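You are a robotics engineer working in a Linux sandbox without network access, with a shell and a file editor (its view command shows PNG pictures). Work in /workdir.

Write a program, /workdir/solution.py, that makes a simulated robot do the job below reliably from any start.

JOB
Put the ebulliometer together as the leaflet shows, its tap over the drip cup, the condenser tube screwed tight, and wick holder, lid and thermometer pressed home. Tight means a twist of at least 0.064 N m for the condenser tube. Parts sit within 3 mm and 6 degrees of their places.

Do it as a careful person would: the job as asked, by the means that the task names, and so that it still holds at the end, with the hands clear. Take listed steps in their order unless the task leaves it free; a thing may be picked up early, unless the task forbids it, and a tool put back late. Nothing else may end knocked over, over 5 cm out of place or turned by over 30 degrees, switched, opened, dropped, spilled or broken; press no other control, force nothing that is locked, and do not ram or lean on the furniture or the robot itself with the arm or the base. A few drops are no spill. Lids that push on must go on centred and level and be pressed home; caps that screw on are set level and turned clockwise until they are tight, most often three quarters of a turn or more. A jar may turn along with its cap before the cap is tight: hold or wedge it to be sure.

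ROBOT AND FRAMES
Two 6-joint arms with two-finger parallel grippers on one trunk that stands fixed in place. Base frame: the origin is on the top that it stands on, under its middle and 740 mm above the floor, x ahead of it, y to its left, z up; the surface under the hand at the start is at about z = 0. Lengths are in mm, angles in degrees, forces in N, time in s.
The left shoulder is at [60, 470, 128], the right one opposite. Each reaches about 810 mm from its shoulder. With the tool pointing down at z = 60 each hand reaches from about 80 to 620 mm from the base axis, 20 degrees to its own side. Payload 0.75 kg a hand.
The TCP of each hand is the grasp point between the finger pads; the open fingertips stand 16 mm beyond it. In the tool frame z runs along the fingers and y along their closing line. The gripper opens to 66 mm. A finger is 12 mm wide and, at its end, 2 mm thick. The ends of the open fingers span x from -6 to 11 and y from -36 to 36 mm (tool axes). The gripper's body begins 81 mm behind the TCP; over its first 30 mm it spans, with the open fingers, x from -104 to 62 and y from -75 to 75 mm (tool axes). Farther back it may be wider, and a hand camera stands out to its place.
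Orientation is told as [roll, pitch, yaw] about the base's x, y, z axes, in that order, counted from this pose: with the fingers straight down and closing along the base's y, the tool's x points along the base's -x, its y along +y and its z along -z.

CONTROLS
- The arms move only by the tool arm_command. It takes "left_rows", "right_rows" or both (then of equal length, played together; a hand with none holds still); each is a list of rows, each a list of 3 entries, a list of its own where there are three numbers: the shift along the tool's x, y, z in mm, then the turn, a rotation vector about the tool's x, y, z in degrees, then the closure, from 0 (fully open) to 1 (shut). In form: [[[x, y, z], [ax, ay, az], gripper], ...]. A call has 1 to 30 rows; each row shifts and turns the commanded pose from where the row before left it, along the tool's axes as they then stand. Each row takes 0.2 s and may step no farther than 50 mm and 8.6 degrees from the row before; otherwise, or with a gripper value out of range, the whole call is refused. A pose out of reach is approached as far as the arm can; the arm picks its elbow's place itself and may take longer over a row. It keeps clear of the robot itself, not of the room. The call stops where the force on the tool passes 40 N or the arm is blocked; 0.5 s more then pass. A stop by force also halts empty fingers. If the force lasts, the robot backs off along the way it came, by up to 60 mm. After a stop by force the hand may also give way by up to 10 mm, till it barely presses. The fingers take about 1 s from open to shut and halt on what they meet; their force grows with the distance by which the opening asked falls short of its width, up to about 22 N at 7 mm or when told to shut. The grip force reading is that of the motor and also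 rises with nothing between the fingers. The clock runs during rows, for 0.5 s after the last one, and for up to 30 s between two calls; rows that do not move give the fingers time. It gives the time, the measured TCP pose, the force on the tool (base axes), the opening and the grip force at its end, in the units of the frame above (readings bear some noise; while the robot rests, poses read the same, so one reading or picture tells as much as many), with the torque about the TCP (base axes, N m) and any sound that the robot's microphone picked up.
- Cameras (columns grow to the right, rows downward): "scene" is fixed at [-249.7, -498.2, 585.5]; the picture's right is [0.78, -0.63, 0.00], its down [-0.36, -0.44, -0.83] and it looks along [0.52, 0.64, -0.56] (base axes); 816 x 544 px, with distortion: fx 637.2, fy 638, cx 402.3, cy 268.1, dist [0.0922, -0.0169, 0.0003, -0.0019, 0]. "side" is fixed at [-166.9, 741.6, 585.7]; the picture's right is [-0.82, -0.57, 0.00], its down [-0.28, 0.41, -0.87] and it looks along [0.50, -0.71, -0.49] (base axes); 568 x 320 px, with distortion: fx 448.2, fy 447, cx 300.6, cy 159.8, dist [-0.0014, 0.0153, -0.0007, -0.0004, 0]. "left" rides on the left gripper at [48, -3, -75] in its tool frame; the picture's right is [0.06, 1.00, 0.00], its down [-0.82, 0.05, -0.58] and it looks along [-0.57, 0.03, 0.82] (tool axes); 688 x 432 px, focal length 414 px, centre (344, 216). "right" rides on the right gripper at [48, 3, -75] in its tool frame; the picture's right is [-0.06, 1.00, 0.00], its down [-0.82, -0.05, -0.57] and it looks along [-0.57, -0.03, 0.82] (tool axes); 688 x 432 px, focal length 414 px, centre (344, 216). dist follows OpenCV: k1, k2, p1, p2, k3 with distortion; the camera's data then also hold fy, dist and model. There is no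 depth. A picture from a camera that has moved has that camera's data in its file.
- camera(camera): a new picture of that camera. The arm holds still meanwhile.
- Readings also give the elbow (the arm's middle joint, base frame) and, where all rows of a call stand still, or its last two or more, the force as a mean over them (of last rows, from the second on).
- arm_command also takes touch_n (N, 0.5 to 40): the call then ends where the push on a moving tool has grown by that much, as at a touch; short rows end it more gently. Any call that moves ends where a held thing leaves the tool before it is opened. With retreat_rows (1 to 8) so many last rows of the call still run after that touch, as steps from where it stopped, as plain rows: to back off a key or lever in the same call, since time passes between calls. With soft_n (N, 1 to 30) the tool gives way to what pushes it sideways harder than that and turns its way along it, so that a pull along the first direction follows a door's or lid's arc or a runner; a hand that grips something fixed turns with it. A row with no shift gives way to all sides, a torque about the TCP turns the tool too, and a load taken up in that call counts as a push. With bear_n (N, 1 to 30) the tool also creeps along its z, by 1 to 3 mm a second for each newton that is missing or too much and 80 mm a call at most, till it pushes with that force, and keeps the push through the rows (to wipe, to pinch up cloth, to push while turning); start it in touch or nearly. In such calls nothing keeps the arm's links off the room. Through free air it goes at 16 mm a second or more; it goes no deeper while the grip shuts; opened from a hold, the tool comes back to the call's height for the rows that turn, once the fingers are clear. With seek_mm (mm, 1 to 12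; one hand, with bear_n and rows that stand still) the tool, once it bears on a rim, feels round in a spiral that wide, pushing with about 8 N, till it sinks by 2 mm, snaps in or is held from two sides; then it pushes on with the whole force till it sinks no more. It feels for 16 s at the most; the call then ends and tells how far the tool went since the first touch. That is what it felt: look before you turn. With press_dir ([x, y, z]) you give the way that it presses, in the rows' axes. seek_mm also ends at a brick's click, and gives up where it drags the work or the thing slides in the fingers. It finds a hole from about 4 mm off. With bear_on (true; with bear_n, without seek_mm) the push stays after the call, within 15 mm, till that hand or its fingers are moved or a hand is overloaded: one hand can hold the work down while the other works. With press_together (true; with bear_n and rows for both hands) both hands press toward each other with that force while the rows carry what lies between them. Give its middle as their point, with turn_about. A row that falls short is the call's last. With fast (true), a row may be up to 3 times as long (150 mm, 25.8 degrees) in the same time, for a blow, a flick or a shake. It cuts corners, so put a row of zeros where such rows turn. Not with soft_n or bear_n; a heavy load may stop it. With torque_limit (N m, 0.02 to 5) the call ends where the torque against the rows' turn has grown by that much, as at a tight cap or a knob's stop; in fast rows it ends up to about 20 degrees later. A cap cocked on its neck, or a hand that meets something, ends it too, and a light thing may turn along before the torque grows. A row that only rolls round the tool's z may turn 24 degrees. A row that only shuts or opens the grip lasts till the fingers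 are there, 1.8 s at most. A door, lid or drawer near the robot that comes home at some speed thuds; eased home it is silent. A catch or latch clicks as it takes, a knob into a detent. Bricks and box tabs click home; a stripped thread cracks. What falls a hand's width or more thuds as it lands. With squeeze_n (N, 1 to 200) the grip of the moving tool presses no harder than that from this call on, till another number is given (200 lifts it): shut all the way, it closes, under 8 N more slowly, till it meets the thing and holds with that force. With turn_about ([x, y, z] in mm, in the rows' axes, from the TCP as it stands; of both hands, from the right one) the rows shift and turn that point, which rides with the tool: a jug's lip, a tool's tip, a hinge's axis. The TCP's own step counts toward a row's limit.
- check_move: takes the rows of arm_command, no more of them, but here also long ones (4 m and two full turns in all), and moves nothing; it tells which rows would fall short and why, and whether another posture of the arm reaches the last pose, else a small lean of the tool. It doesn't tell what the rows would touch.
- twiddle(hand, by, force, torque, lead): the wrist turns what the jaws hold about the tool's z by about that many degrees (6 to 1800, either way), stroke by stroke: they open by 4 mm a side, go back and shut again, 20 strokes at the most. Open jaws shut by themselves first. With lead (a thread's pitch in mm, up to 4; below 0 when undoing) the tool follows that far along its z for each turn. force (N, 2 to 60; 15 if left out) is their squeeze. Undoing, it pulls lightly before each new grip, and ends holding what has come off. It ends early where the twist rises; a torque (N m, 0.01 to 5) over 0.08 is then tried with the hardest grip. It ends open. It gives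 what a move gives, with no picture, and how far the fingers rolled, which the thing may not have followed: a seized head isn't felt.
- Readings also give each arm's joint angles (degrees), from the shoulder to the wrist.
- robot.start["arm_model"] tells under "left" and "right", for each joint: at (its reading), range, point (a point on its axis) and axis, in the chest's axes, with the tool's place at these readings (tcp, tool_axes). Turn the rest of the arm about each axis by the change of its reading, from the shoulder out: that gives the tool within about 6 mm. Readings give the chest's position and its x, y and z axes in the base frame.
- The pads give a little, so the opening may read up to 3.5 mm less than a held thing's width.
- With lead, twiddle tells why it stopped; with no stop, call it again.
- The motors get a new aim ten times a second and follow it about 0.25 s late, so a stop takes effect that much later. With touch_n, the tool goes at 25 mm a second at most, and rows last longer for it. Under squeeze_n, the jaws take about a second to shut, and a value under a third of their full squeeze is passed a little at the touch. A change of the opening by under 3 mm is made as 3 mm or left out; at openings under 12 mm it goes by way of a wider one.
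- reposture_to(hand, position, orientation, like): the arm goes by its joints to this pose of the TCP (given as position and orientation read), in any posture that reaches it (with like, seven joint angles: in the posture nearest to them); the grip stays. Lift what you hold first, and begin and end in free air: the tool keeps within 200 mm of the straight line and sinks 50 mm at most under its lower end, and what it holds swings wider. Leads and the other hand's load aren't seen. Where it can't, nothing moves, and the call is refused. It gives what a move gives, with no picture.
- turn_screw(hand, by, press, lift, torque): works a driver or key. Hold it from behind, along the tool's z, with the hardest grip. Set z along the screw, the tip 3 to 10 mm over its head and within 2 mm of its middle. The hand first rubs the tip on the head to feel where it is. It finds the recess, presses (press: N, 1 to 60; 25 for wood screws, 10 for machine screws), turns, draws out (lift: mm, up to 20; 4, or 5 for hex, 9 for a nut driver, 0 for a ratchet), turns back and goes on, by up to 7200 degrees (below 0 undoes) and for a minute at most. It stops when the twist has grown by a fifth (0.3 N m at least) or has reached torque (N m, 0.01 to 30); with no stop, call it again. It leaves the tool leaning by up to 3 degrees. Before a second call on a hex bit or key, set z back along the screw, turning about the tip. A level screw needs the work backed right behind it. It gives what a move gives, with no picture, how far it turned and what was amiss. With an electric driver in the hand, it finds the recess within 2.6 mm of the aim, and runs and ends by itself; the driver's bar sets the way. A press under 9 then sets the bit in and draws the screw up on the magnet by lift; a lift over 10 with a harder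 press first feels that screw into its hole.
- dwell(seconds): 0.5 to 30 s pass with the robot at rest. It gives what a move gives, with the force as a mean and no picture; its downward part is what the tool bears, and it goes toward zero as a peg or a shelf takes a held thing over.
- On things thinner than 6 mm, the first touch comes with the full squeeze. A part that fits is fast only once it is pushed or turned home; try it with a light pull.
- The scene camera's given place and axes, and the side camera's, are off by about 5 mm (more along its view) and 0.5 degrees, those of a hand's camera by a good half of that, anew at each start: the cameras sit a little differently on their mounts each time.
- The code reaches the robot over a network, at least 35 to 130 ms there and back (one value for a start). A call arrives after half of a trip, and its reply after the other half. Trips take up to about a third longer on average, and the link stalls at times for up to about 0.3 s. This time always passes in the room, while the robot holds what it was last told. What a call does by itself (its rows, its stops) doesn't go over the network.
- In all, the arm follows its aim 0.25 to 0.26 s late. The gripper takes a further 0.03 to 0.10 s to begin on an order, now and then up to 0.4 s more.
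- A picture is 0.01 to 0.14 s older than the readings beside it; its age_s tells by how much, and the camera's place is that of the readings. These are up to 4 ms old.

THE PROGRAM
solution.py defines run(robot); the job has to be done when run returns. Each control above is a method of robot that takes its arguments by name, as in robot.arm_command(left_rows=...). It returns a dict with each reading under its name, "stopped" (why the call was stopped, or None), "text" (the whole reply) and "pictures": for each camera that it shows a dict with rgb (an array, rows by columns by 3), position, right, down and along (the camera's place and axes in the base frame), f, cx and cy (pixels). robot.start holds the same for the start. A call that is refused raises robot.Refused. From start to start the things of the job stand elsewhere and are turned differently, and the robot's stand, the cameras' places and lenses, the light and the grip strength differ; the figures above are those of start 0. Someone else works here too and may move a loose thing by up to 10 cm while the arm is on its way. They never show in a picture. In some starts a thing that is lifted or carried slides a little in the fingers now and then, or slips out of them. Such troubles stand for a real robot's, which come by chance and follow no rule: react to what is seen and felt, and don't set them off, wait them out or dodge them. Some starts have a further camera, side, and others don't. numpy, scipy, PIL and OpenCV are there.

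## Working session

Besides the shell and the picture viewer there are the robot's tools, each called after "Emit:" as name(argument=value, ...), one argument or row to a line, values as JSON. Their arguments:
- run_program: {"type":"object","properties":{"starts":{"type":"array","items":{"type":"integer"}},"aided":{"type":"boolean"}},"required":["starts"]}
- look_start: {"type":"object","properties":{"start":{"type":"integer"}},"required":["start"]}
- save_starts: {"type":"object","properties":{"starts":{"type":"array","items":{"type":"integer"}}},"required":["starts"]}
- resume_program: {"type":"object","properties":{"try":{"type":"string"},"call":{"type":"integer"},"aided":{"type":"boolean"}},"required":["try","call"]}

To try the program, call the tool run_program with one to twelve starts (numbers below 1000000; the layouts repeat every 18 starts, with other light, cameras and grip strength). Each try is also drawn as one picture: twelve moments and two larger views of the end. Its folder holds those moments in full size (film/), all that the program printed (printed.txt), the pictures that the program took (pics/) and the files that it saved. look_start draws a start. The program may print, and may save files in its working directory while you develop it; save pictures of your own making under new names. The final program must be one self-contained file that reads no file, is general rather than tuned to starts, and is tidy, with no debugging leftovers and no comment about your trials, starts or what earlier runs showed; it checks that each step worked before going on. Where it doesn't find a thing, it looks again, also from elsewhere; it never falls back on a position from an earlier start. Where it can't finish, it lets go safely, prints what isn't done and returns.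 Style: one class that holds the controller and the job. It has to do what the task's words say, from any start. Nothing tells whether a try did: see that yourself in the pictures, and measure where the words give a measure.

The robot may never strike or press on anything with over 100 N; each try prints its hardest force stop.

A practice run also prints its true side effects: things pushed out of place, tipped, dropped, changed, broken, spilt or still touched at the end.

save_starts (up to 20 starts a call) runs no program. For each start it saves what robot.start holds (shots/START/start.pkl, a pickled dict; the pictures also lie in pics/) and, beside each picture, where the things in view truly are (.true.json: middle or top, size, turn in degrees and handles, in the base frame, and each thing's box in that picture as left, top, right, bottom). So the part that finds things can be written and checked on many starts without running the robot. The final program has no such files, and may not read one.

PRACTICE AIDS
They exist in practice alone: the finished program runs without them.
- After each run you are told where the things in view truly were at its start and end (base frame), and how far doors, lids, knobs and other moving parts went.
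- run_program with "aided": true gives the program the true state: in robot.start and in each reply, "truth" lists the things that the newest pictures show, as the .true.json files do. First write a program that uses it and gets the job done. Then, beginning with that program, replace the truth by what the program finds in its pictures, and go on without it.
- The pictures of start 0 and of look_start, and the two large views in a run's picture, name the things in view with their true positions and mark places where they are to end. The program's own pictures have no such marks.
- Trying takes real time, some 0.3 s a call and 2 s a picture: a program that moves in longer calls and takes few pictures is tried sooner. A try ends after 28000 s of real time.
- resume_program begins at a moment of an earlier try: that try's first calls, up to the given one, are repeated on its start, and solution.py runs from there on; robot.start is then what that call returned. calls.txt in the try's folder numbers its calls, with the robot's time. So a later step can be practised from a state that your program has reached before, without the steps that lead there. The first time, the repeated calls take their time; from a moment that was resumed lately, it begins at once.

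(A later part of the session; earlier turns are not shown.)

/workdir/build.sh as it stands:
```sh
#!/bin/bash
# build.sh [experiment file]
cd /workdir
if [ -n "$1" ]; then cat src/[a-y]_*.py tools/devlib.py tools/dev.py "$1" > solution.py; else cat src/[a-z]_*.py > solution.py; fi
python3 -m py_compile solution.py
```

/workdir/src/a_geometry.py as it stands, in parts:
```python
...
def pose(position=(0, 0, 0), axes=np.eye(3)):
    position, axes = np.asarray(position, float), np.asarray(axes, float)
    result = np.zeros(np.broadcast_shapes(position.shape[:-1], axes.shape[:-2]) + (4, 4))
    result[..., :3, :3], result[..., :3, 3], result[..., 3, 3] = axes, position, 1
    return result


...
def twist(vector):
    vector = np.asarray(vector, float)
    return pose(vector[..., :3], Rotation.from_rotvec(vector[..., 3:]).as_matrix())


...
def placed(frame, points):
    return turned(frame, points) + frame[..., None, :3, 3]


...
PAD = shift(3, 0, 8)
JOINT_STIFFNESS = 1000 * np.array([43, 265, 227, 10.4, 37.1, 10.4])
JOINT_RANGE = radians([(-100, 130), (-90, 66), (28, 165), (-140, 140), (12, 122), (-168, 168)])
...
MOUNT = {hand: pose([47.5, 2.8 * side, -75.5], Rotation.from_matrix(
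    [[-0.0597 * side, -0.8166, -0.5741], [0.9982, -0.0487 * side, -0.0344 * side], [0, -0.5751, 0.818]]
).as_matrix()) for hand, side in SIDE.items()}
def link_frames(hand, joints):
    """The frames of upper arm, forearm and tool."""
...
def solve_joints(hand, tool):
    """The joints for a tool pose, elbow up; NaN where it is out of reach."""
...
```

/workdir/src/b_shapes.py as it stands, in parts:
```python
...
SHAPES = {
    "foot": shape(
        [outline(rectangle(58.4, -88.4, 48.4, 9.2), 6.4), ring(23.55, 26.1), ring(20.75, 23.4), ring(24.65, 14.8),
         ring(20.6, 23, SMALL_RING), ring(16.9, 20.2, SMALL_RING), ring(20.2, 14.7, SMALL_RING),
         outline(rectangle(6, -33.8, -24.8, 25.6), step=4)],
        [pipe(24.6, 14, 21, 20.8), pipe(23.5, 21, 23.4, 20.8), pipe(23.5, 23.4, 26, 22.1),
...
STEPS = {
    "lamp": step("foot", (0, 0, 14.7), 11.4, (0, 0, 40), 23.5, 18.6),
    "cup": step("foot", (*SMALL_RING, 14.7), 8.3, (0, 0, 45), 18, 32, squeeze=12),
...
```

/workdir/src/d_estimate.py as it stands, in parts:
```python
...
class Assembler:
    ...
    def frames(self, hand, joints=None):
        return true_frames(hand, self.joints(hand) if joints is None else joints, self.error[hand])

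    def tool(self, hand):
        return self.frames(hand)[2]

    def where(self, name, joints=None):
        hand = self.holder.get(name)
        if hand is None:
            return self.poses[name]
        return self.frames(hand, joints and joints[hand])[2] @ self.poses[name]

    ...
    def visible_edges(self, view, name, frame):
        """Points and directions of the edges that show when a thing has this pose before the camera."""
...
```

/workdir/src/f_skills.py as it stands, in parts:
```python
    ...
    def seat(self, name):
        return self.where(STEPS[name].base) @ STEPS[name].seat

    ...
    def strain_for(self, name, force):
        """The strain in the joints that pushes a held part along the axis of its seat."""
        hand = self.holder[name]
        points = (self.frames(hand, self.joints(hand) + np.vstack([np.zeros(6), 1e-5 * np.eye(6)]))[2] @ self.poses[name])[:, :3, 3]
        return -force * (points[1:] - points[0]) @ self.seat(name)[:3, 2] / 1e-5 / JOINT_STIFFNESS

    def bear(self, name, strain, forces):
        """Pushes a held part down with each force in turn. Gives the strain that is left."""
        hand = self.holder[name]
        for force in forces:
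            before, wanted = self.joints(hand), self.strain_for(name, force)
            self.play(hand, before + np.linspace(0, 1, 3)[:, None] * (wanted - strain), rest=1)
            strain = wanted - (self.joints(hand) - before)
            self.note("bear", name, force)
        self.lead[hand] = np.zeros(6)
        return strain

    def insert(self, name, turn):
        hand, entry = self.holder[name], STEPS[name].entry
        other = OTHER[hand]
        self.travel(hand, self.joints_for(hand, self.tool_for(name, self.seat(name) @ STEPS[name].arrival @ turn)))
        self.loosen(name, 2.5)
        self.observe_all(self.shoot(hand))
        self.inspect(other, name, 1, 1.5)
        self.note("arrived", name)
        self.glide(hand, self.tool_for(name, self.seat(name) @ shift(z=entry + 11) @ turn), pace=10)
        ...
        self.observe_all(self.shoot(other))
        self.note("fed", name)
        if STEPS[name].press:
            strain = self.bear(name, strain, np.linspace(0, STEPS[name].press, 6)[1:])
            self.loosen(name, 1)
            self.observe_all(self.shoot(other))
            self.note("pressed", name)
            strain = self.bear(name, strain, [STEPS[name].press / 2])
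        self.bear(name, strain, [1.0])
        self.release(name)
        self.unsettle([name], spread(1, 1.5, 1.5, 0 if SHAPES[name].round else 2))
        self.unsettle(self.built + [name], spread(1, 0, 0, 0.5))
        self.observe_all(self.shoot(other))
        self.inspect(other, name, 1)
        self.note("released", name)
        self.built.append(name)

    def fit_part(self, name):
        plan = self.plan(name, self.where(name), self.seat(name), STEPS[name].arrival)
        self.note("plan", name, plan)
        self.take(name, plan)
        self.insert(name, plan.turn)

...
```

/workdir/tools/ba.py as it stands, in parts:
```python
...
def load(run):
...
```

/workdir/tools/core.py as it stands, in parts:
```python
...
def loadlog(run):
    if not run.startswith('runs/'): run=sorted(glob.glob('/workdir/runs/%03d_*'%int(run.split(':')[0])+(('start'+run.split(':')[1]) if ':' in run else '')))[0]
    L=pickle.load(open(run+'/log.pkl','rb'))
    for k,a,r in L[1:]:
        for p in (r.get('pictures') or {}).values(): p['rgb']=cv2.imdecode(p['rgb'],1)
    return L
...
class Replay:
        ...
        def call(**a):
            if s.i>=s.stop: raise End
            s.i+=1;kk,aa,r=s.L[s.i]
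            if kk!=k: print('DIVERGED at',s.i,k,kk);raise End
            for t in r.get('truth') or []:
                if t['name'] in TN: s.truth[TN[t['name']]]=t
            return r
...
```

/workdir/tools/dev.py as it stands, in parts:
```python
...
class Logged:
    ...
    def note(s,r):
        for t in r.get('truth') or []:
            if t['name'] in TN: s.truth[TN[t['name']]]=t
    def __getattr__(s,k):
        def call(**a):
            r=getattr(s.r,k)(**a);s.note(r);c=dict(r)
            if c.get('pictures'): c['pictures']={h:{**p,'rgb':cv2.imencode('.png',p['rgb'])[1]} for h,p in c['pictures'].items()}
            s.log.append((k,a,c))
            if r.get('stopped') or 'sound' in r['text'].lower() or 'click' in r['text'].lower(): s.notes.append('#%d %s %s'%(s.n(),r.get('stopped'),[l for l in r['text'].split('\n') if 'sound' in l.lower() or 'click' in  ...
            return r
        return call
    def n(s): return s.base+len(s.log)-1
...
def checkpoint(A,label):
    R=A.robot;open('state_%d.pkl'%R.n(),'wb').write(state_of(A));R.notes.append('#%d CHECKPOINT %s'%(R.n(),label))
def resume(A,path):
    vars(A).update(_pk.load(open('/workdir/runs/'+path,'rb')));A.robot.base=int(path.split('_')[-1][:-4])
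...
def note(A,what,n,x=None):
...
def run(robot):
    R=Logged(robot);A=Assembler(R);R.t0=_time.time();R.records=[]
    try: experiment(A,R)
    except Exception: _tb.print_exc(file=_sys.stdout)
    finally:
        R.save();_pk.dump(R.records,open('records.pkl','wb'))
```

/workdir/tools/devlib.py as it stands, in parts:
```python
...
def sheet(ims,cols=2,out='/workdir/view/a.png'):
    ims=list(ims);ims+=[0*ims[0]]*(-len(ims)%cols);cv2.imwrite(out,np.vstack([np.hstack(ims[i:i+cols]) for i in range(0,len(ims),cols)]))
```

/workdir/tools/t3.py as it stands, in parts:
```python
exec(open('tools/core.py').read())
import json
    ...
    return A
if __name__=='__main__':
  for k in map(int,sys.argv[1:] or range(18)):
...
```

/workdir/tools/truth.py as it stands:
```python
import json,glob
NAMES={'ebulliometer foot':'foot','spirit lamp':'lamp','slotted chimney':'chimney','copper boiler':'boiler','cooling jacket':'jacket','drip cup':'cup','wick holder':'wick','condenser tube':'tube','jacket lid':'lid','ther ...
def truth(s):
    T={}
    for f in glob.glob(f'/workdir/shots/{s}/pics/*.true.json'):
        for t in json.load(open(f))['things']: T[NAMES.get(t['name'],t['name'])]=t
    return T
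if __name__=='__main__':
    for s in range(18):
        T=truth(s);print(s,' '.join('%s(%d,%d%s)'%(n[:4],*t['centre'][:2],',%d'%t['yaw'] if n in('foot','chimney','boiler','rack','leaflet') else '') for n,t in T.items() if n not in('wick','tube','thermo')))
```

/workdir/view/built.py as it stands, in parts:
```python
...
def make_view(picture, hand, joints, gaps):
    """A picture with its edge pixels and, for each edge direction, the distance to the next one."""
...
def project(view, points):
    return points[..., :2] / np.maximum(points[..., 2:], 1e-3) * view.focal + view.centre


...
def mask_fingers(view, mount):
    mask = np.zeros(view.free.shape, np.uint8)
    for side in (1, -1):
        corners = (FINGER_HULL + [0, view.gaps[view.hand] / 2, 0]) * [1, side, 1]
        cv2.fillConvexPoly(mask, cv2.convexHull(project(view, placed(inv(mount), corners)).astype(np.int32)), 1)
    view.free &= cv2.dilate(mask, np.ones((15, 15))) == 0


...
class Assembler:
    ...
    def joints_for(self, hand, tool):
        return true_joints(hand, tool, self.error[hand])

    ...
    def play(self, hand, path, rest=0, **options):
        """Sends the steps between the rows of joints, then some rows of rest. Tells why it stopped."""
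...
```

```bash
cd /workdir; cat runs/011_start1/notes.txt; tail -5 runs/011_start1/calls.txt | cut -c1-300
```

```text
#40 CHECKPOINT lamp
#40 70s plan lamp left lean 15 price 1.5 way [  0.   0. -55.]
#43   view l chim 0.85/89 lamp 0.76/165
#48   view l lamp 0.77/159
#55   view l foot 0.78/125 wick 0.64/64 rack 0.61/124 tube 0.65/66 ther 0.60/53 lamp 0.71/109
#57   view r lamp 0.65/126 foot 0.88/262 cup 0.78/95 boil 0.30/24 lid 0.93/89 chim 0.60/182 jack 0.92/39 leaf 0.97/28
#57 120s arrived lamp w[ 3.1 -6.1 44.3] a[-0.7 -0.4  0. ] sd 0.60 T[ 3.3 -6.5 43.3] tilt 1 yaw 0 F[ 0.8 -0.2  1.9] gap 17.2
#59   view r lamp 0.65/125 foot 0.88/253 cup 0.75/95 boil 0.69/31 lid 0.95/89 chim 0.71/94 jack 0.90/41 leaf 0.96/27
#62   view r lamp 0.64/119 foot 0.86/199 boil 0.91/16 chim 0.74/58
#64   view r lamp 0.64/126 foot 0.86/189 chim 0.74/225
#64 140s hover lamp w[-0.2  0.8 22.4] a[0.2 0.  0. ] sd 0.57 T[ 0.3  0.5 22.3] tilt 0 yaw 0 F[-0.3  1.5  1.5] gap 17.2
#65 141s feed lamp w[ 0.2  0.6 20.7] a[0.3 0.  0. ] sd 0.57 x 1.3  F[-1.   1.4  1.1] gap 17.2
#66 143s feed lamp w[ 0.4 -1.2 19.1] a[-0.  -0.2  0. ] sd 0.57 x 2.8  F[-0.3  0.   2. ] gap 17.2
#67 144s feed lamp w[-0.2 -1.2 16.1] a[-0.2  0.1  0. ] sd 0.57 x 2.8  F[-0.3 -0.7  1.6] gap 17.2
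#68 145s feed lamp w[-0.8  0.3 12.8] a[-0.2  0.2  0. ] sd 0.57 x 2.5  F[ 0.3 -2.3  3.1] gap 17.2
#69 146s feed lamp w[-0.5  0.8  8.4] a[-0.1  0.2  0. ] sd 0.57 x 1.1  F[-0.2 -0.3  2.8] gap 17.2
#70 147s feed lamp w[1.8 0.2 5.3] a[ 0.1 -0.3  0. ] sd 0.58 x 1.0  F[ 0.2 -0.6  2.7] gap 17.2
#71 148s feed lamp w[1.3 1.  1.8] a[0.1 0.1 0. ] sd 0.58 x 0.5  F[-0.2 -0.7  1.7] gap 17.2
#72 150s feed lamp w[1.5 0.4 0.4] a[-0.1  0.   0. ] sd 0.58 x 2.0  F[ 0.4 -2.2  8. ] gap 17.2
#73 151s feed lamp w[ 1.6 -0.3  0.5] a[-0.3 -0.1  0. ] sd 0.58 x 5.1  F[-0.2 -0.8 10.8] gap 17.2
#74 153s feed lamp w[ 1.6 -0.5  0.4] a[-0.2 -0.2  0. ] sd 0.58 x 8.0  F[-2.9  4.7 11. ] gap 17.2
#75   view r lamp 0.61/111 foot 0.87/160 chim 0.73/202
#75 154s fed lamp w[ 1.7 -0.9  0.2] a[-0.5 -1.   0. ] sd 1.01 T[ 1.3 -0.5  0.3] tilt 0 yaw 0 F[-2.9  4.7 11. ] gap 17.2
#76 156s bear lamp w[ 1.6 -0.9  0.3] a[-0.5 -1.   0. ] sd 1.01 x 1.0  F[-0.7  2.6  2.9] gap 17.2
#81   view r chim 0.73/200 foot 0.86/158 lamp 0.63/130
#85   view r foot 0.87/254 cup 0.70/96 boil 0.51/83 lamp 0.69/146 rack 0.79/25
#87   view r foot 0.87/251 lamp 0.69/145 cup 0.56/45 boil 0.74/104 leaf 0.94/17
#89   view r foot 0.87/247 lamp 0.71/144 boil 0.69/231 lid 0.84/15 leaf 0.82/23
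#89 177s released lamp w[-0.9  0.5  0.2] a[ 0.1 -0.6  0. ] sd 0.60 T[-1.7  0.5  0.3] tilt 0 yaw 0
#89 CHECKPOINT cup
#89 177s plan cup left lean 15 price 2.1 way [  0.   0. -55.]
#93   view l lid 0.88/54 leaf 0.93/38 cup 0.89/88
#98   view l lid 0.78/16 cup 0.77/89 leaf 0.95/28
#105   view l foot 0.74/49 lid 0.94/36 jack 0.52/18 cup 0.76/52
#107   view r cup 0.74/86 foot 0.83/210 lamp 0.76/55 boil 0.48/139 lid 0.94/88 chim 0.75/58 jack 0.81/30
#107 213s arrived cup w[ 0.3 -0.6 47.7] a[ 0.5 -0.7  0. ] sd 0.62 T[ 0.4 -1.3 47.3] tilt 0 yaw 0 F[-1.2  0.6  1.7] gap 31.0
#109   view r cup 0.74/83 foot 0.87/181 lamp 0.59/46 boil 0.60/35 lid 0.94/88 jack 0.74/30
#112   view r cup 0.73/52 foot 0.85/193 lamp 0.80/69 jack 0.77/119
#114   view r cup 0.65/65 foot 0.83/154 lamp 0.66/102 jack 0.73/108
#114 228s hover cup w[ 1.   0.8 19.3] a[0.5 0.2 0. ] sd 0.58 T[ 1.4  0.7 19.3] tilt 0 yaw 0 F[0.  0.9 0.8] gap 31.0
#115 229s feed cup w[-0.8 -1.9 17.3] a[-0.4  0.1  0. ] sd 0.58 x 1.0  F[ 2.5 -4.7  1.3] gap 31.0
#116 230s feed cup w[-0.7 -1.7 17. ] a[-0.4  0.1  0. ] sd 0.58 x 3.7  F[ 0.5 -2.1  1.3] gap 31.0
#117 231s feed cup w[ 1.3  1.3 12.4] a[ 0.3 -0.2  0. ] sd 0.58 x 2.1  F[ 1.1 -1.3  2.5] gap 31.0
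#118 231s feed cup w[-0.2  0.3 10.7] a[-0. -0.  0.] sd 0.58 x 3.4  F[ 0.5 -2.1  3.1] gap 31.0
#119 232s feed cup w[-0.7  0.7  6.1] a[0.1 0.3 0. ] sd 0.58 x 1.8  F[-1.6  2.2  1.9] gap 31.0
#120 233s feed cup w[-0.2 -0.2  3. ] a[-0.1  0.1  0. ] sd 0.58 x 1.7  F[-0.3  1.3  2.5] gap 31.0
#121 234s feed cup w[-0.1  0.1  0.7] a[0.1 0.1 0. ] sd 0.58 x 2.3  F[-1.6  4.5  3.8] gap 31.0
#122 235s feed cup w[ 0.6 -1.9 -0.2] a[-0.3 -0.3  0. ] sd 0.58 x 4.5  F[ 2.7 -3.   7.6] gap 31.0
#123 236s feed cup w[ 0.7 -2.  -0.7] a[-0.3 -0.4  0. ] sd 0.58 x 7.0  F[-2.3  8.3  6. ] gap 30.5
#124   view r cup 0.68/47 foot 0.81/128 lamp 0.61/100 jack 0.74/106
#124 237s fed cup w[ 0.4 -1.   0.9] a[1.  0.4 0. ] sd 0.86 T[ 1.4 -1.3  0.3] tilt 0 yaw 0 F[-2.3  8.3  6. ] gap 30.5
#125 238s bear cup w[ 0.4 -0.9  1. ] a[0.8 0.7 0. ] sd 0.86 x 1.0  F[-2.7  6.3  2.9] gap 30.5
#130   view r jack 0.76/106 foot 0.85/128 lamp 0.63/100 cup 0.73/81
#134   view r foot 0.78/121 lamp 0.57/96 boil 0.71/287 chim 0.74/172 jack 0.85/14 cup 0.76/81
#136   view r foot 0.87/132 lamp 0.57/77 cup 0.70/81 boil 0.66/176 chim 0.71/225 leaf 0.69/23
#138   view r foot 0.81/156 lamp 0.59/115 cup 0.82/81 boil 0.62/247 lid 0.95/61 chim 0.73/171 rack 0.92/23
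#141   view r foot 0.84/129 lamp 0.56/96 cup 0.68/81 jack 0.76/119
#141 255s released cup w[ 0.5 -1.   0.4] a[0.2 0.  0. ] sd 0.56 T[ 1.4 -1.3  0.3] tilt 0 yaw 0
#141 CHECKPOINT wick
#141 256s plan wick right lean 30 price 1.9 way [  0.   0. -55.]
#146   view r rack 0.83/71 tube 0.66/106 ther 0.88/14 wick 0.80/64
#153   view r wick 0.71/64 rack 0.78/58
#162   view r foot 0.90/26 lamp 0.83/27 boil 0.76/65 lid 0.92/74 wick 0.68/53
#164   view l wick 0.38/52 foot 0.79/220 lamp 0.67/152 cup 0.53/15 jack 0.43/91 rack 0.87/120 tube 0.60/106 ther 0.64/51
#164 292s arrived wick w[-0.6  4.8 42.9] a[-1.2 -4.1  0. ] sd 0.98 T[ 0.   5.  41.3] tilt 1 yaw 0 F[-2.4 -4.8  1.1] gap 17.5
#166   view l wick 0.48/42 foot 0.80/198 lamp 0.67/150 jack 0.46/48 rack 0.85/120 tube 0.56/106 ther 0.64/52
#168   view l wick 0.59/36 foot 0.81/193 lamp 0.70/139 cup 0.75/65 rack 0.76/152 tube 0.64/104 ther 0.44/71
#170   view l wick 0.53/42 foot 0.64/185 lamp 0.68/134 cup 0.77/81 rack 0.70/150 tube 0.64/104 ther 0.49/105
#172   view l wick 0.49/60 foot 0.81/152 lamp 0.67/136 cup 0.57/50 lid 0.86/89 jack 0.72/105
#174   view l wick 0.52/73 foot 0.74/153 lamp 0.69/135 cup 0.70/81 jack 0.73/63
#176   view l wick 0.38/70 foot 0.80/206 lamp 0.67/140 cup 0.75/63 boil 0.88/62 lid 0.91/77 chim 0.77/54 jack 0.66/59 rack 0.71/33
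#176 316s hover wick w[ 1.7  0.1 21.3] a[0.6 2.4 0. ] sd 0.72 T[ 3.   1.  19.3] tilt 5 yaw 0 F[-1.  -1.1  1.1] gap 17.5
#177 317s feed wick w[-2.   0.7 15.9] a[-0.   0.5  0. ] sd 0.72 x -2.4  F[ 2.3  9.5 -1.3] gap 17.5
#178 318s feed wick w[ 1.4 -1.  12.1] a[-0.1  0.   0. ] sd 0.71 x -3.2  F[2.4 8.8 0.1] gap 17.5
#179 319s feed wick w[ 0.8  0.3 11.5] a[ 0.4 -0.3  0. ] sd 0.71 x -0.8  F[0.7 3.1 1.8] gap 17.5
#180 321s feed wick w[ 0.6  1.  11.1] a[ 0.2 -0.4  0. ] sd 0.71 x 1.8  F[-0.5 -4.5  0.3] gap 17.5
#181 322s feed wick w[0.6 0.3 9.5] a[-0.1 -0.2  0. ] sd 0.71 x 3.2  F[-1.4 -6.   2.5] gap 17.5
#182 323s feed wick w[0.3 0.5 8.6] a[-0.3 -0.1  0. ] sd 0.71 x 5.3  F[-0.9 -6.1  4.4] gap 17.5
#183 324s feed wick w[0.8 1.  6.7] a[ 0.1 -0.2  0. ] sd 0.71 x 6.4  F[-0.4  0.7  7.1] gap 17.5
#184   view l wick 0.55/54 foot 0.81/199 lamp 0.64/119 cup 0.75/54 boil 0.87/63 lid 0.95/77 chim 0.72/53 jack 0.72/64 rack 0.69/34
#184 325s fed wick w[0.4 0.5 6.2] a[0.5 2.8 0. ] sd 1.28 T[0.  0.  5.3] tilt 3 yaw 0 F[-0.4  0.7  7.1] gap 17.5
#185 328s bear wick w[-0.1  0.2  4.9] a[1.4 3.4 0. ] sd 1.28 x 4.0  F[ 0.4 -1.8  6.8] gap 17.5
#186 329s bear wick w[-1.3 -1.5  1.2] a[3.  4.7 0. ] sd 1.28 x 8.0  F[3.2 3.8 7.5] gap 17.5
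#187 331s bear wick w[-2.9 -1.6 -0.1] a[4.9 5.9 0. ] sd 1.28 x 12.0  F[ 3.7  2.  15.8] gap 17.5
#188 333s bear wick w[-4.8 -2.3 -1.5] a[7.6 7.2 0. ] sd 1.29 x 16.0  F[ 5.5  4.6 18.4] gap 17.5
#189 334s bear wick w[-6.5 -3.  -2.4] a[10.1  8.6  0. ] sd 1.30 x 20.0  F[ 7.2  8.1 23.8] gap 17.2
#190   view l wick 0.56/47 foot 0.77/193 lamp 0.55/108 cup 0.68/46 boil 0.85/63 lid 0.94/77 chim 0.76/54 jack 0.34/45 rack 0.71/34
#190 335s pressed wick w[-5.2 -3.8  0.4] a[8.7 7.2 0. ] sd 1.40 T[ 0.  -2.   1.3] tilt 7 yaw 0 F[ 7.2  8.1 23.8] gap 17.2
#191 338s bear wick w[-5.  -4.1  1. ] a[9.8 7.6 0. ] sd 1.40 x 10.0  F[ 2.1  3.3 12.7] gap 17.2
#192 340s bear wick w[-4.6 -4.1  1.2] a[9.8 7.5 0. ] sd 1.40 x 1.0  F[0.7 0.8 5. ] gap 17.2
#197   view l boil 0.87/63 lid 0.93/77 chim 0.73/53 jack 0.72/119 foot 0.78/198 lamp 0.63/113 rack 0.69/32 cup 0.71/82 wick 0.60/59
#200   view l foot 0.80/224 lamp 0.58/109 cup 0.84/86 boil 0.74/128 lid 0.83/88 leaf 0.93/23 wick 0.68/65
#202   view l foot 0.75/210 lamp 0.75/103 wick 0.61/64 cup 0.79/82 boil 0.71/79 lid 0.81/89 jack 0.73/20 rack 0.70/75 leaf 0.95/30
#204   view l foot 0.80/181 lamp 0.70/102 wick 0.63/64 cup 0.79/82 boil 0.63/48 lid 0.79/77 jack 0.63/32 rack 0.63/128 tube 0.48/48 leaf 0.89/31 ther 0.47/63
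#206   view l foot 0.77/187 lamp 0.68/100 wick 0.65/64 cup 0.77/83 boil 0.64/55 lid 0.86/89 jack 0.70/51 rack 0.66/75 tube 0.63/82 leaf 0.82/32
#208   view l foot 0.74/194 wick 0.64/64 lamp 0.63/99 cup 0.76/83 lid 0.83/89 chim 0.78/107 jack 0.42/25 rack 0.68/102 tube 0.58/105 leaf 0.94/36 ther 0.64/102
#208 363s released wick w[ 0.  -1.   0.4] a[ 1.1 -0.4  0. ] sd 0.78 T[0.  0.  0.3] tilt 3 yaw 0
#208 CHECKPOINT end
204 288.1 s camera
205 289.9 s arm_command
206 289.9 s camera
207 292.4 s arm_command
208 292.5 s camera
```

```bash
cd /workdir; cat > tools/zoom.py <<'EOF'
# zoom.py run name cols scale half call... : crops round a part, raw and with the fitted edges
exec(open('tools/core.py').read())
def records(run):
    L=loadlog(run);d=sorted(glob.glob('/workdir/runs/%03d_*'%int(run.split(':')[0])+(('start'+run.split(':')[1]) if ':' in run else '')))[0]
    out={}
    for i,hand,joints,gaps,err,poses,holder,sup in pickle.load(open(d+'/records.pkl','rb')):
        if L[i][0]=='camera': out[i]=(L[i][2],hand,joints,gaps,err,poses,holder,sup)
    return out
def rebuild(rec):
    r,hand,joints,gaps,err,poses,holder,sup=rec
    A=Assembler.__new__(Assembler);A.error,A.poses,A.holder=err,poses,holder
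    v=make_view(r['pictures'][hand],hand,joints,gaps);mask_fingers(v,MOUNT[hand]@twist(err[hand][18:]));return A,v
if __name__=='__main__' and 'zoom' in sys.argv[0]:
    R=records(sys.argv[1]);n,_,zz=sys.argv[2].partition(':');cols=int(sys.argv[3]);size=int(sys.argv[4]);half=float(sys.argv[5]);ims=[]
    for c in sys.argv[6:]:
        i=min(R,key=lambda k:abs(k-int(c)));A,v=rebuild(R[i]);cam=A.frames(v.hand,v.joints[v.hand])[3]
        p=placed(inv(cam)@A.where(n,v.joints),np.array([[0,0,float(zz)]]) if zz else SHAPES[n].centre[None])[0];u=project(v,p);sc=size/(2*half*v.focal/p[2])
        M=np.array([[-sc,0,size/2+sc*u[0]],[0,-sc,size/2+sc*u[1]]]);im=cv2.warpAffine((255*(R[i][0]['pictures'][v.hand]['rgb'][...,::-1]/255.)**.7).astype(np.uint8),M,(size,size),flags=cv2.INTER_CUBIC);o=im.copy()
        for m in A.poses:
            F=inv(cam)@A.where(m,v.joints);P,D=A.visible_edges(v,m,F)
            for q in project(v,placed(F,P)): cv2.circle(o,tuple(np.rint((M@[*q,1])*8).astype(int)),9,(255,0,255) if m==n else (255,255,0),-1,cv2.LINE_AA,3)
        cv2.putText(im,'%d %s'%(i,v.hand),(3,14),0,.45,(0,255,255),1);ims.append(np.vstack([im,o]))
    sheet(ims,cols)
EOF
OMP_NUM_THREADS=1 python3 tools/zoom.py 11 wick 5 300 28 162 164 170 174 176 184 190 197 202 208
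```

```text
(no output)
```

View /workdir/view/a.png

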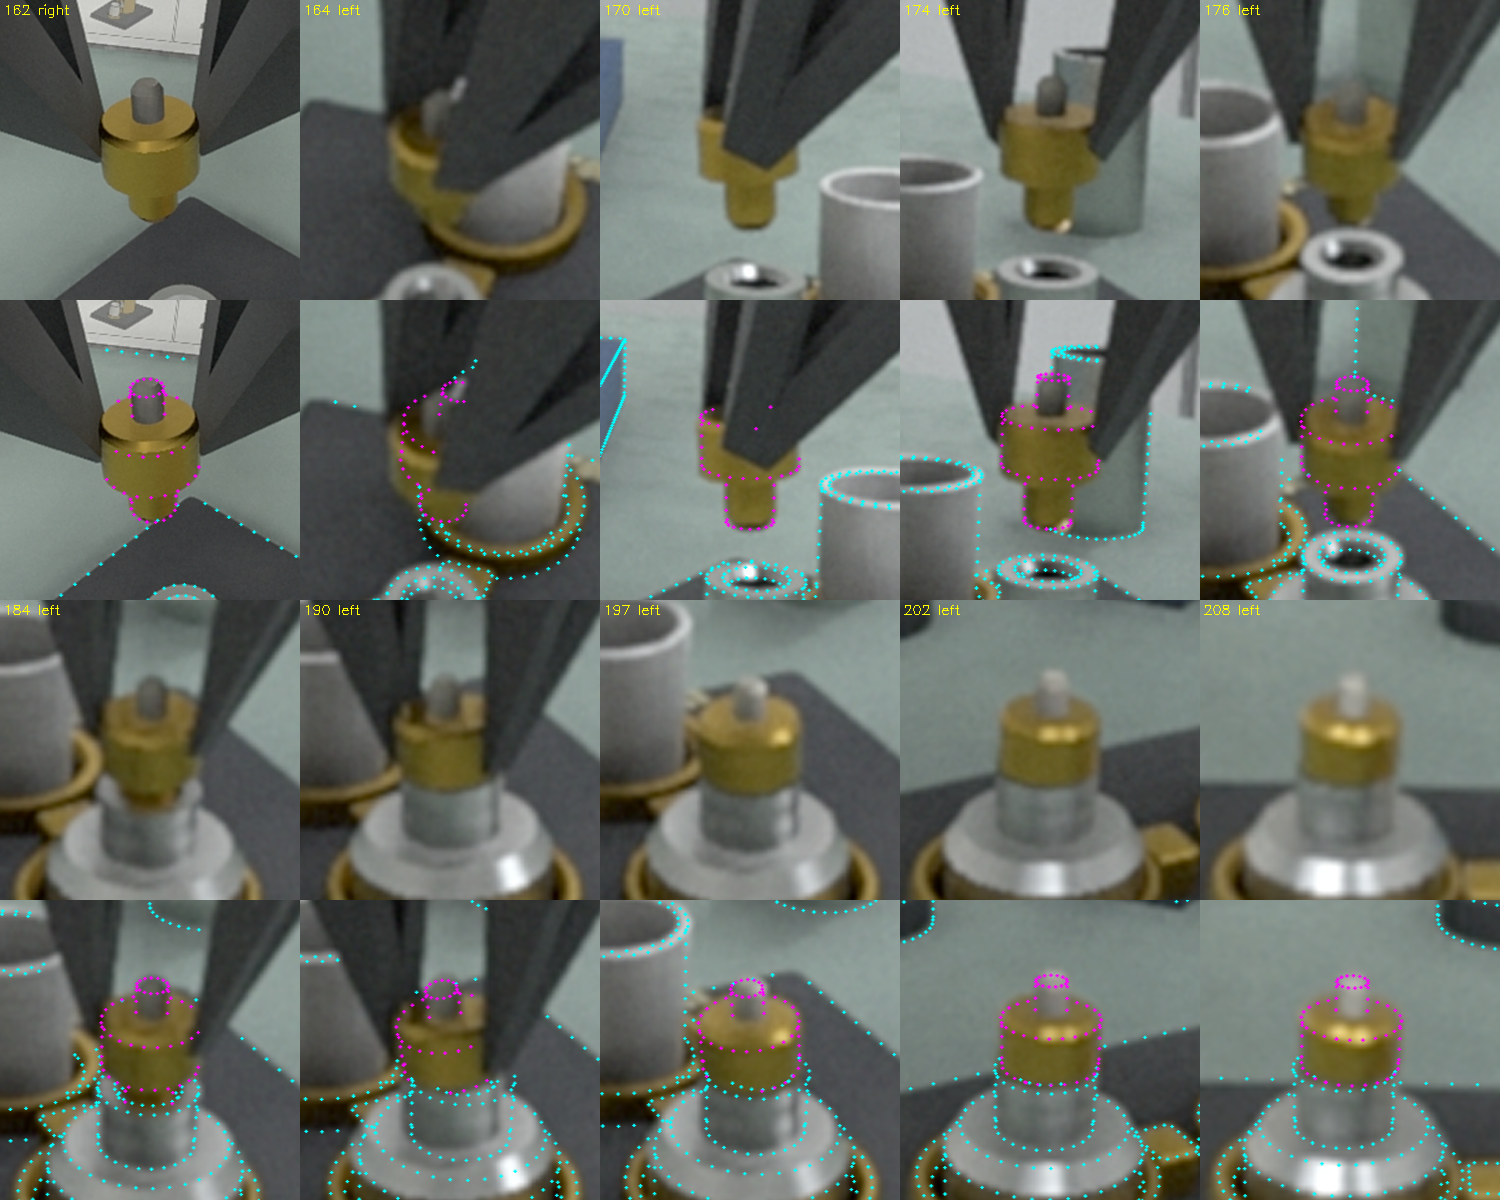

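```bash
cd /workdir; cat > tools/stiff.py <<'EOF'
exec(open('tools/core.py').read())
def jac(h,q):
    T=link_frames(h,q+np.vstack([np.zeros(6),1e-5*np.eye(6)]))[2]
    return np.c_[(T[1:,:3,3]-T[0,:3,3])/1e-5/1000,Rotation.from_matrix(T[1:,:3,:3]@T[0,:3,:3].T).as_rotvec()/1e-5]
def track(L,h,a,b):
    A=Assembler(SimpleNamespace(start=L[0][2]));C=None;out=[]
    for i,(k,args,r) in enumerate(L):
        if 'left_position' not in r: continue
        A.reading=r;q=A.joints(h)
        if i<=a: C=link_frames(h,q)[2];tau0=jac(h,q)@np.r_[r[h+'_contact_force'],r[h+'_ft_torque']];continue
        if i>b: break
        for row in args.get(h+'_rows',[]): C=C@twist(np.r_[row[0],radians(row[1])])
        out.append((i,np.degrees(solve_joints(h,C)-q),jac(h,q)@np.r_[r[h+'_contact_force'],r[h+'_ft_torque']],np.degrees(q)))
    return out
if __name__=='__main__':
  L=loadlog(sys.argv[1])
  for i,d,t,q in track(L,sys.argv[2],int(sys.argv[3]),int(sys.argv[4])): print(i,d,t,q.round(1))
EOF
OMP_NUM_THREADS=1 python3 tools/stiff.py 11 right 176 193;  OMP_NUM_THREADS=1 python3 tools/stiff.py 11 left 64 79; python3 - <<'EOF'
import pickle
L=pickle.load(open('/workdir/runs/011_start1/log.pkl','rb'));print(L[186][2]['text']);print(L[186][2].keys())
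EOF
```

```text
177 [ 0.16 -1.36  0.25 -0.44 -0.19  0.25] [ 0.74  0.43 -2.21 -0.15 -1.61  0.01] [ 76.2  25.2  87.4 -30.6  53.5  77.6]
178 [ 0.1  -1.19  0.05 -0.41  0.02  0.48] [ 0.56 -0.32 -2.55 -0.26 -1.52  0.03] [ 75.9  25.2  88.3 -31.3  52.4  78.1]
179 [ 0.47  0.   -0.1  -0.44  0.27  0.31] [ 0.18 -0.89 -1.35 -0.16 -0.45  0.04] [ 75.9  25.2  88.5 -31.5  51.8  78.9]
180 [ 0.45  0.26 -0.26 -0.2   0.4   0.15] [-0.6  -0.1   1.06  0.13  0.67  0.03] [ 76.1  25.3  88.4 -31.8  51.9  79. ]
181 [ 0.41  0.3  -0.11  0.03  0.23  0.03] [-0.43 -1.18  0.79 -0.06  0.85 -0.04] [ 76.1  25.6  88.3 -31.8  52.1  79. ]
182 [ 0.27  0.25  0.34  0.24 -0.38 -0.06] [-0.86 -1.96  0.35 -0.15  1.06  0.05] [ 76.2  25.8  88.2 -31.9  52.3  79.1]
183 [ 0.29  0.31  0.63  0.26 -0.21  0.19] [ 0.21 -3.45 -2.29 -0.52 -0.08 -0.02] [ 76.   25.8  88.6 -31.8  51.4  78.8]
185 [ 0.45  0.46  0.32  0.65  0.4  -0.03] [-0.52 -3.58 -1.93 -0.66 -0.01 -0.  ] [ 75.7  25.7  88.6 -30.7  51.2  78.9]
186 [0.77 0.78 0.65 1.03 0.57 0.07] [-0.77 -4.09 -3.8  -1.14 -0.9  -0.06] [ 75.   25.8  88.7 -28.6  51.   78.8]
187 [0.76 1.35 1.26 1.87 0.7  0.3 ] [-1.28 -8.35 -6.16 -1.76 -1.03 -0.13] [ 74.3  25.7  88.6 -26.1  50.8  78.6]
188 [ 0.97  1.89  1.49  2.08  1.01 -0.15] [-1.61 -9.98 -8.07 -1.94 -1.86 -0.07] [ 73.4  25.6  88.6 -23.   50.6  78.8]
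189 [0.99 2.23 2.05 2.2  1.09 0.28] [ -1.71 -12.89 -10.97  -2.27  -2.82  -0.11] [ 72.4  25.5  88.4 -19.9  50.6  78.7]
191 [0.53 1.19 1.12 0.73 0.59 0.26] [-0.32 -6.87 -5.48 -0.78 -1.39  0.03] [ 72.   25.3  88.4 -18.6  50.6  78.7]
192 [ 0.12  0.1   0.26 -0.13  0.08  0.28] [-0.21 -2.55 -1.88 -0.33 -0.31  0.01] [ 72.   25.3  88.4 -18.7  50.6  78.8]
193 [ 0.12  0.05  0.33 -0.23 -0.04  0.33] [-0.08 -0.75 -0.77 -0.21 -0.26 -0.04] [ 72.   25.4  88.3 -18.6  50.7  78.7]
65 [-0.09  0.05  0.22  0.29 -0.46 -0.1 ] [ 0.21 -0.3   0.31  0.09  0.45 -0.01] [64.9 25.6 84.6  3.1 53.2 -8.4]
66 [-0.21  0.06  0.46  0.42 -0.51 -0.2 ] [ 0.16 -0.86 -0.46 -0.01  0.09 -0.03] [64.9 25.7 84.8  3.3 52.5 -8.5]
67 [-0.2  -0.08  0.68  0.15 -0.54  0.05] [ 0.34 -0.9  -0.73  0.06 -0.22 -0.06] [64.8 26.  84.9  3.7 52.2 -8.8]
68 [-0.11 -0.02  0.54 -0.22 -0.51  0.32] [ 0.35 -1.54 -1.5   0.12 -0.39  0.  ] [64.8 26.  85.5  3.8 51.7 -8.9]
69 [ 0.02 -0.05  0.32 -0.47 -0.41  0.52] [ 0.16 -1.28 -0.8   0.08 -0.    0.01] [64.8 26.3 85.9  3.7 51.1 -8.8]
70 [ 0.12 -0.01  0.19 -0.27 -0.11  0.76] [ 0.04 -1.27 -0.92  0.11 -0.09  0.02] [64.8 26.6 86.2  3.2 50.2 -8.9]
71 [-0.18  0.03  0.02 -0.19 -0.12  0.56] [ 0.3  -0.77 -0.58  0.03 -0.04 -0.05] [64.7 26.9 86.3  3.5 50.1 -8.7]
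72 [-0.13  0.09  0.41 -0.31 -0.31  0.56] [ 0.34 -4.03 -3.03  0.2  -0.56 -0.03] [64.6 27.  86.5  3.7 49.7 -8.9]
73 [-0.07  0.39  0.49 -0.42 -0.42  0.43] [ 0.35 -5.22 -3.32  0.19 -0.26 -0.04] [64.7 27.  86.5  3.7 49.4 -8.8]
74 [-0.07  0.79  0.18 -0.34 -0.39  0.04] [ 0.35 -5.01 -1.61  0.36  0.78  0.1 ] [64.8 27.  86.5  3.5 49.4 -8.5]
76 [-0.22  0.14  0.02 -0.03  0.07 -0.01] [-0.25 -1.57 -0.39  0.09  0.09  0.06] [64.8 27.  86.5  3.5 49.4 -8.5]
77 [0.5  0.11 0.1  0.04 0.14 0.06] [-1.09 -2.87 -2.65 -0.16 -0.74  0.05] [64.  27.  86.4  3.4 49.4 -8.6]
78 [ 0.51  0.16 -0.02  0.01  0.31  0.09] [-0.31 -2.44 -2.52  0.03 -0.78  0.03] [64.  27.  86.5  3.4 49.2 -8.6]
79 [-0.05 -1.5  -0.5  -0.04  0.33  0.22] [ 0.34  2.16  0.61  0.03 -0.51 -0.02] [63.6 21.9 86.5  3.3 55.8 -8.7]
time_s: 266.8
left_position: [424.7, 91.3, 160.2]
left_orientation: [1.3, -28.3, -148.7]
left_contact_force: [-6.2, 5.7, -2.0]
left_ft_torque: [-0.12, -0.03, 0.06]
left_finger_gap: 65.5
left_grasp_force: 0.1
left_joint angles: [36.3, 44.4, 0.0, 38.9, 27.5, 105.2, -106.8]
left_elbow: [262.9, 321.2, 300.9]
right_position: [265.1, 8.2, 71.4]
right_orientation: [6.0, -27.5, 10.1]
right_contact_force: [3.2, 3.8, 7.5]
right_ft_torque: [-0.09, -0.22, -0.02]
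right_finger_gap: 17.5
right_grasp_force: 33.0
right_joint angles: [75.0, 25.9, 0.0, 88.6, -28.5, 51.1, 78.7]
right_elbow: [108.2, -292.0, 372.0]
right joints allow a turn about the tool's z of: [90.0, -250.0]
chest position: [-0.0, 0.1, 128.1]
chest axes: [[1.0, 0.0, 0.0001], [0.0, 1.0, 0.0], [-0.0001, 0.0, 1.0]]
heard: snap
dict_keys(['stopped', 'text', 'time_s', 'left_position', 'left_orientation', 'left_contact_force', 'left_ft_torque', 'left_finger_gap', 'left_grasp_force', 'left_joint angles', 'left_elbow', 'right_position', 'right_orientation', 'right_contact_force', 'right_ft_torque', 'right_finger_gap', 'right_grasp_force', 'right_joint angles', 'right_elbow', "right joints allow a turn about the tool's z of", 'chest position', 'chest axes', 'heard', 'truth', 'pictures'])
```

```bash
cd /workdir; python3 - <<'EOF'
p='src/a_geometry.py';s=open(p).read()
s=s.replace("[43, 265, 227, 10.4, 37.1, 10.4]","[95, 310, 300, 55, 125, 50]")
open(p,'w').write(s)
p='src/f_skills.py';s=open(p).read()
old=s[s.index('    def bear(self'):s.index('    def insert(self')]
new='''    def bear(self, name, strain, forces):
        """Pushes a held part down with each force in turn, keeping to its axis. Gives the strain that is left."""
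        hand, axis = self.holder[name], self.seat(name)[:3, 2]
        start = self.tool(hand)
        for force in forces:
            before = self.joints(hand)
            level = pose((self.tool(hand) - start)[:3, 3] @ axis * axis) @ start
            command = self.joints_for(hand, level) + self.strain_for(name, force)
            self.play(hand, before + np.linspace(0, 1, 3)[:, None] * (command - before - strain), rest=1)
            strain = command - self.joints(hand)
            self.note("bear", name, force)
        self.lead[hand] = np.zeros(6)
        return strain

'''
s=s.replace(old,new).replace("self.bear(name, strain, [1.0])","self.bear(name, strain, [-1.0])")
open(p,'w').write(s)
p='src/b_shapes.py';s=open(p).read()
s=s.replace("(0, 0, 40), 23.5, 18.6)","(0, 0, 40), 24.5, 18.6)")
open(p,'w').write(s)
p='tools/dev.py';s=open(p).read()
old=s[s.index("            if r.get('stopped') or"):s.index("            return r\n        return call")]
s=s.replace(old,"            if r.get('stopped') or r.get('heard'): s.notes.append('#%d STOP %s HEARD %s'%(s.n(),r.get('stopped'),r.get('heard')))\n")
open(p,'w').write(s)
EOF
cat > exp/e4.py <<'EOF'
def experiment(A,R):
    resume(A,'011_start1/state_208.pkl')
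    for n in ['chimney','boiler','tube']:
        checkpoint(A,n);A.fit_part(n)
    checkpoint(A,'end')
EOF
./build.sh exp/e4.py
```

```text
(no output)
```

Emit:
resume_program(
  try="011_start1",
  call=208,
  aided=true,
)

```text
start 1: the program ran to its end; ended at 482 s after 140 calls; force stops 0; side effects: none; picture: runs/012_start1/film.png
truly, at the start (base frame, mm): ebulliometer foot middle [266.0, -19.0, 13.0], turned -29.0 degrees; spirit lamp middle [238.0, 314.0, 17.0], turned -177.0 degrees; slotted chimney middle [199.0, 225.0, 38.0], turned 56.0 degrees; copper boiler middle [352.0, 179.0, 47.0], turned -91.0 degrees; cooling jacket middle [101.0, -90.0, 31.0], turned -5.0 degrees; drip cup middle [443.0, 99.0, 19.0], turned -134.0 degrees; wick holder middle [377.0, -225.0, 38.0], turned -85.0 degrees; condenser tube middle [383.0, -289.0, 74.0], turned -85.0 degrees; jacket lid middle [426.0, -133.0, 7.0], turned -74.0 degrees; thermometer middle [389.0, -354.0, 105.0], turned -85.0 degrees; thermometer holder middle [383.0, -289.0, 17.0], turned -85.0 degrees; ebulliometer leaflet middle [598.0, 13.0, 133.0], turned -94.0 degrees
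truly, at the end (base frame, mm): ebulliometer foot middle [266.0, -19.0, 13.0], turned -29.0 degrees; spirit lamp middle [275.0, -3.0, 32.0], turned -88.0 degrees; slotted chimney middle [276.0, -2.0, 53.0], turned -30.0 degrees; copper boiler middle [268.0, -19.0, 119.0], turned -30.0 degrees; cooling jacket middle [101.0, -90.0, 31.0], turned -5.0 degrees; drip cup middle [247.0, -57.0, 34.0], turned -161.0 degrees; wick holder middle [275.0, -3.0, 53.0], turned -33.0 degrees; condenser tube middle [265.0, 3.0, 204.0], turned 75.0 degrees; jacket lid middle [426.0, -133.0, 7.0], turned -74.0 degrees; thermometer middle [389.0, -354.0, 105.0], turned -84.0 degrees; thermometer holder middle [382.0, -289.0, 17.0], turned -85.0 degrees; ebulliometer leaflet middle [598.0, 13.0, 133.0], turned -94.0 degrees
```

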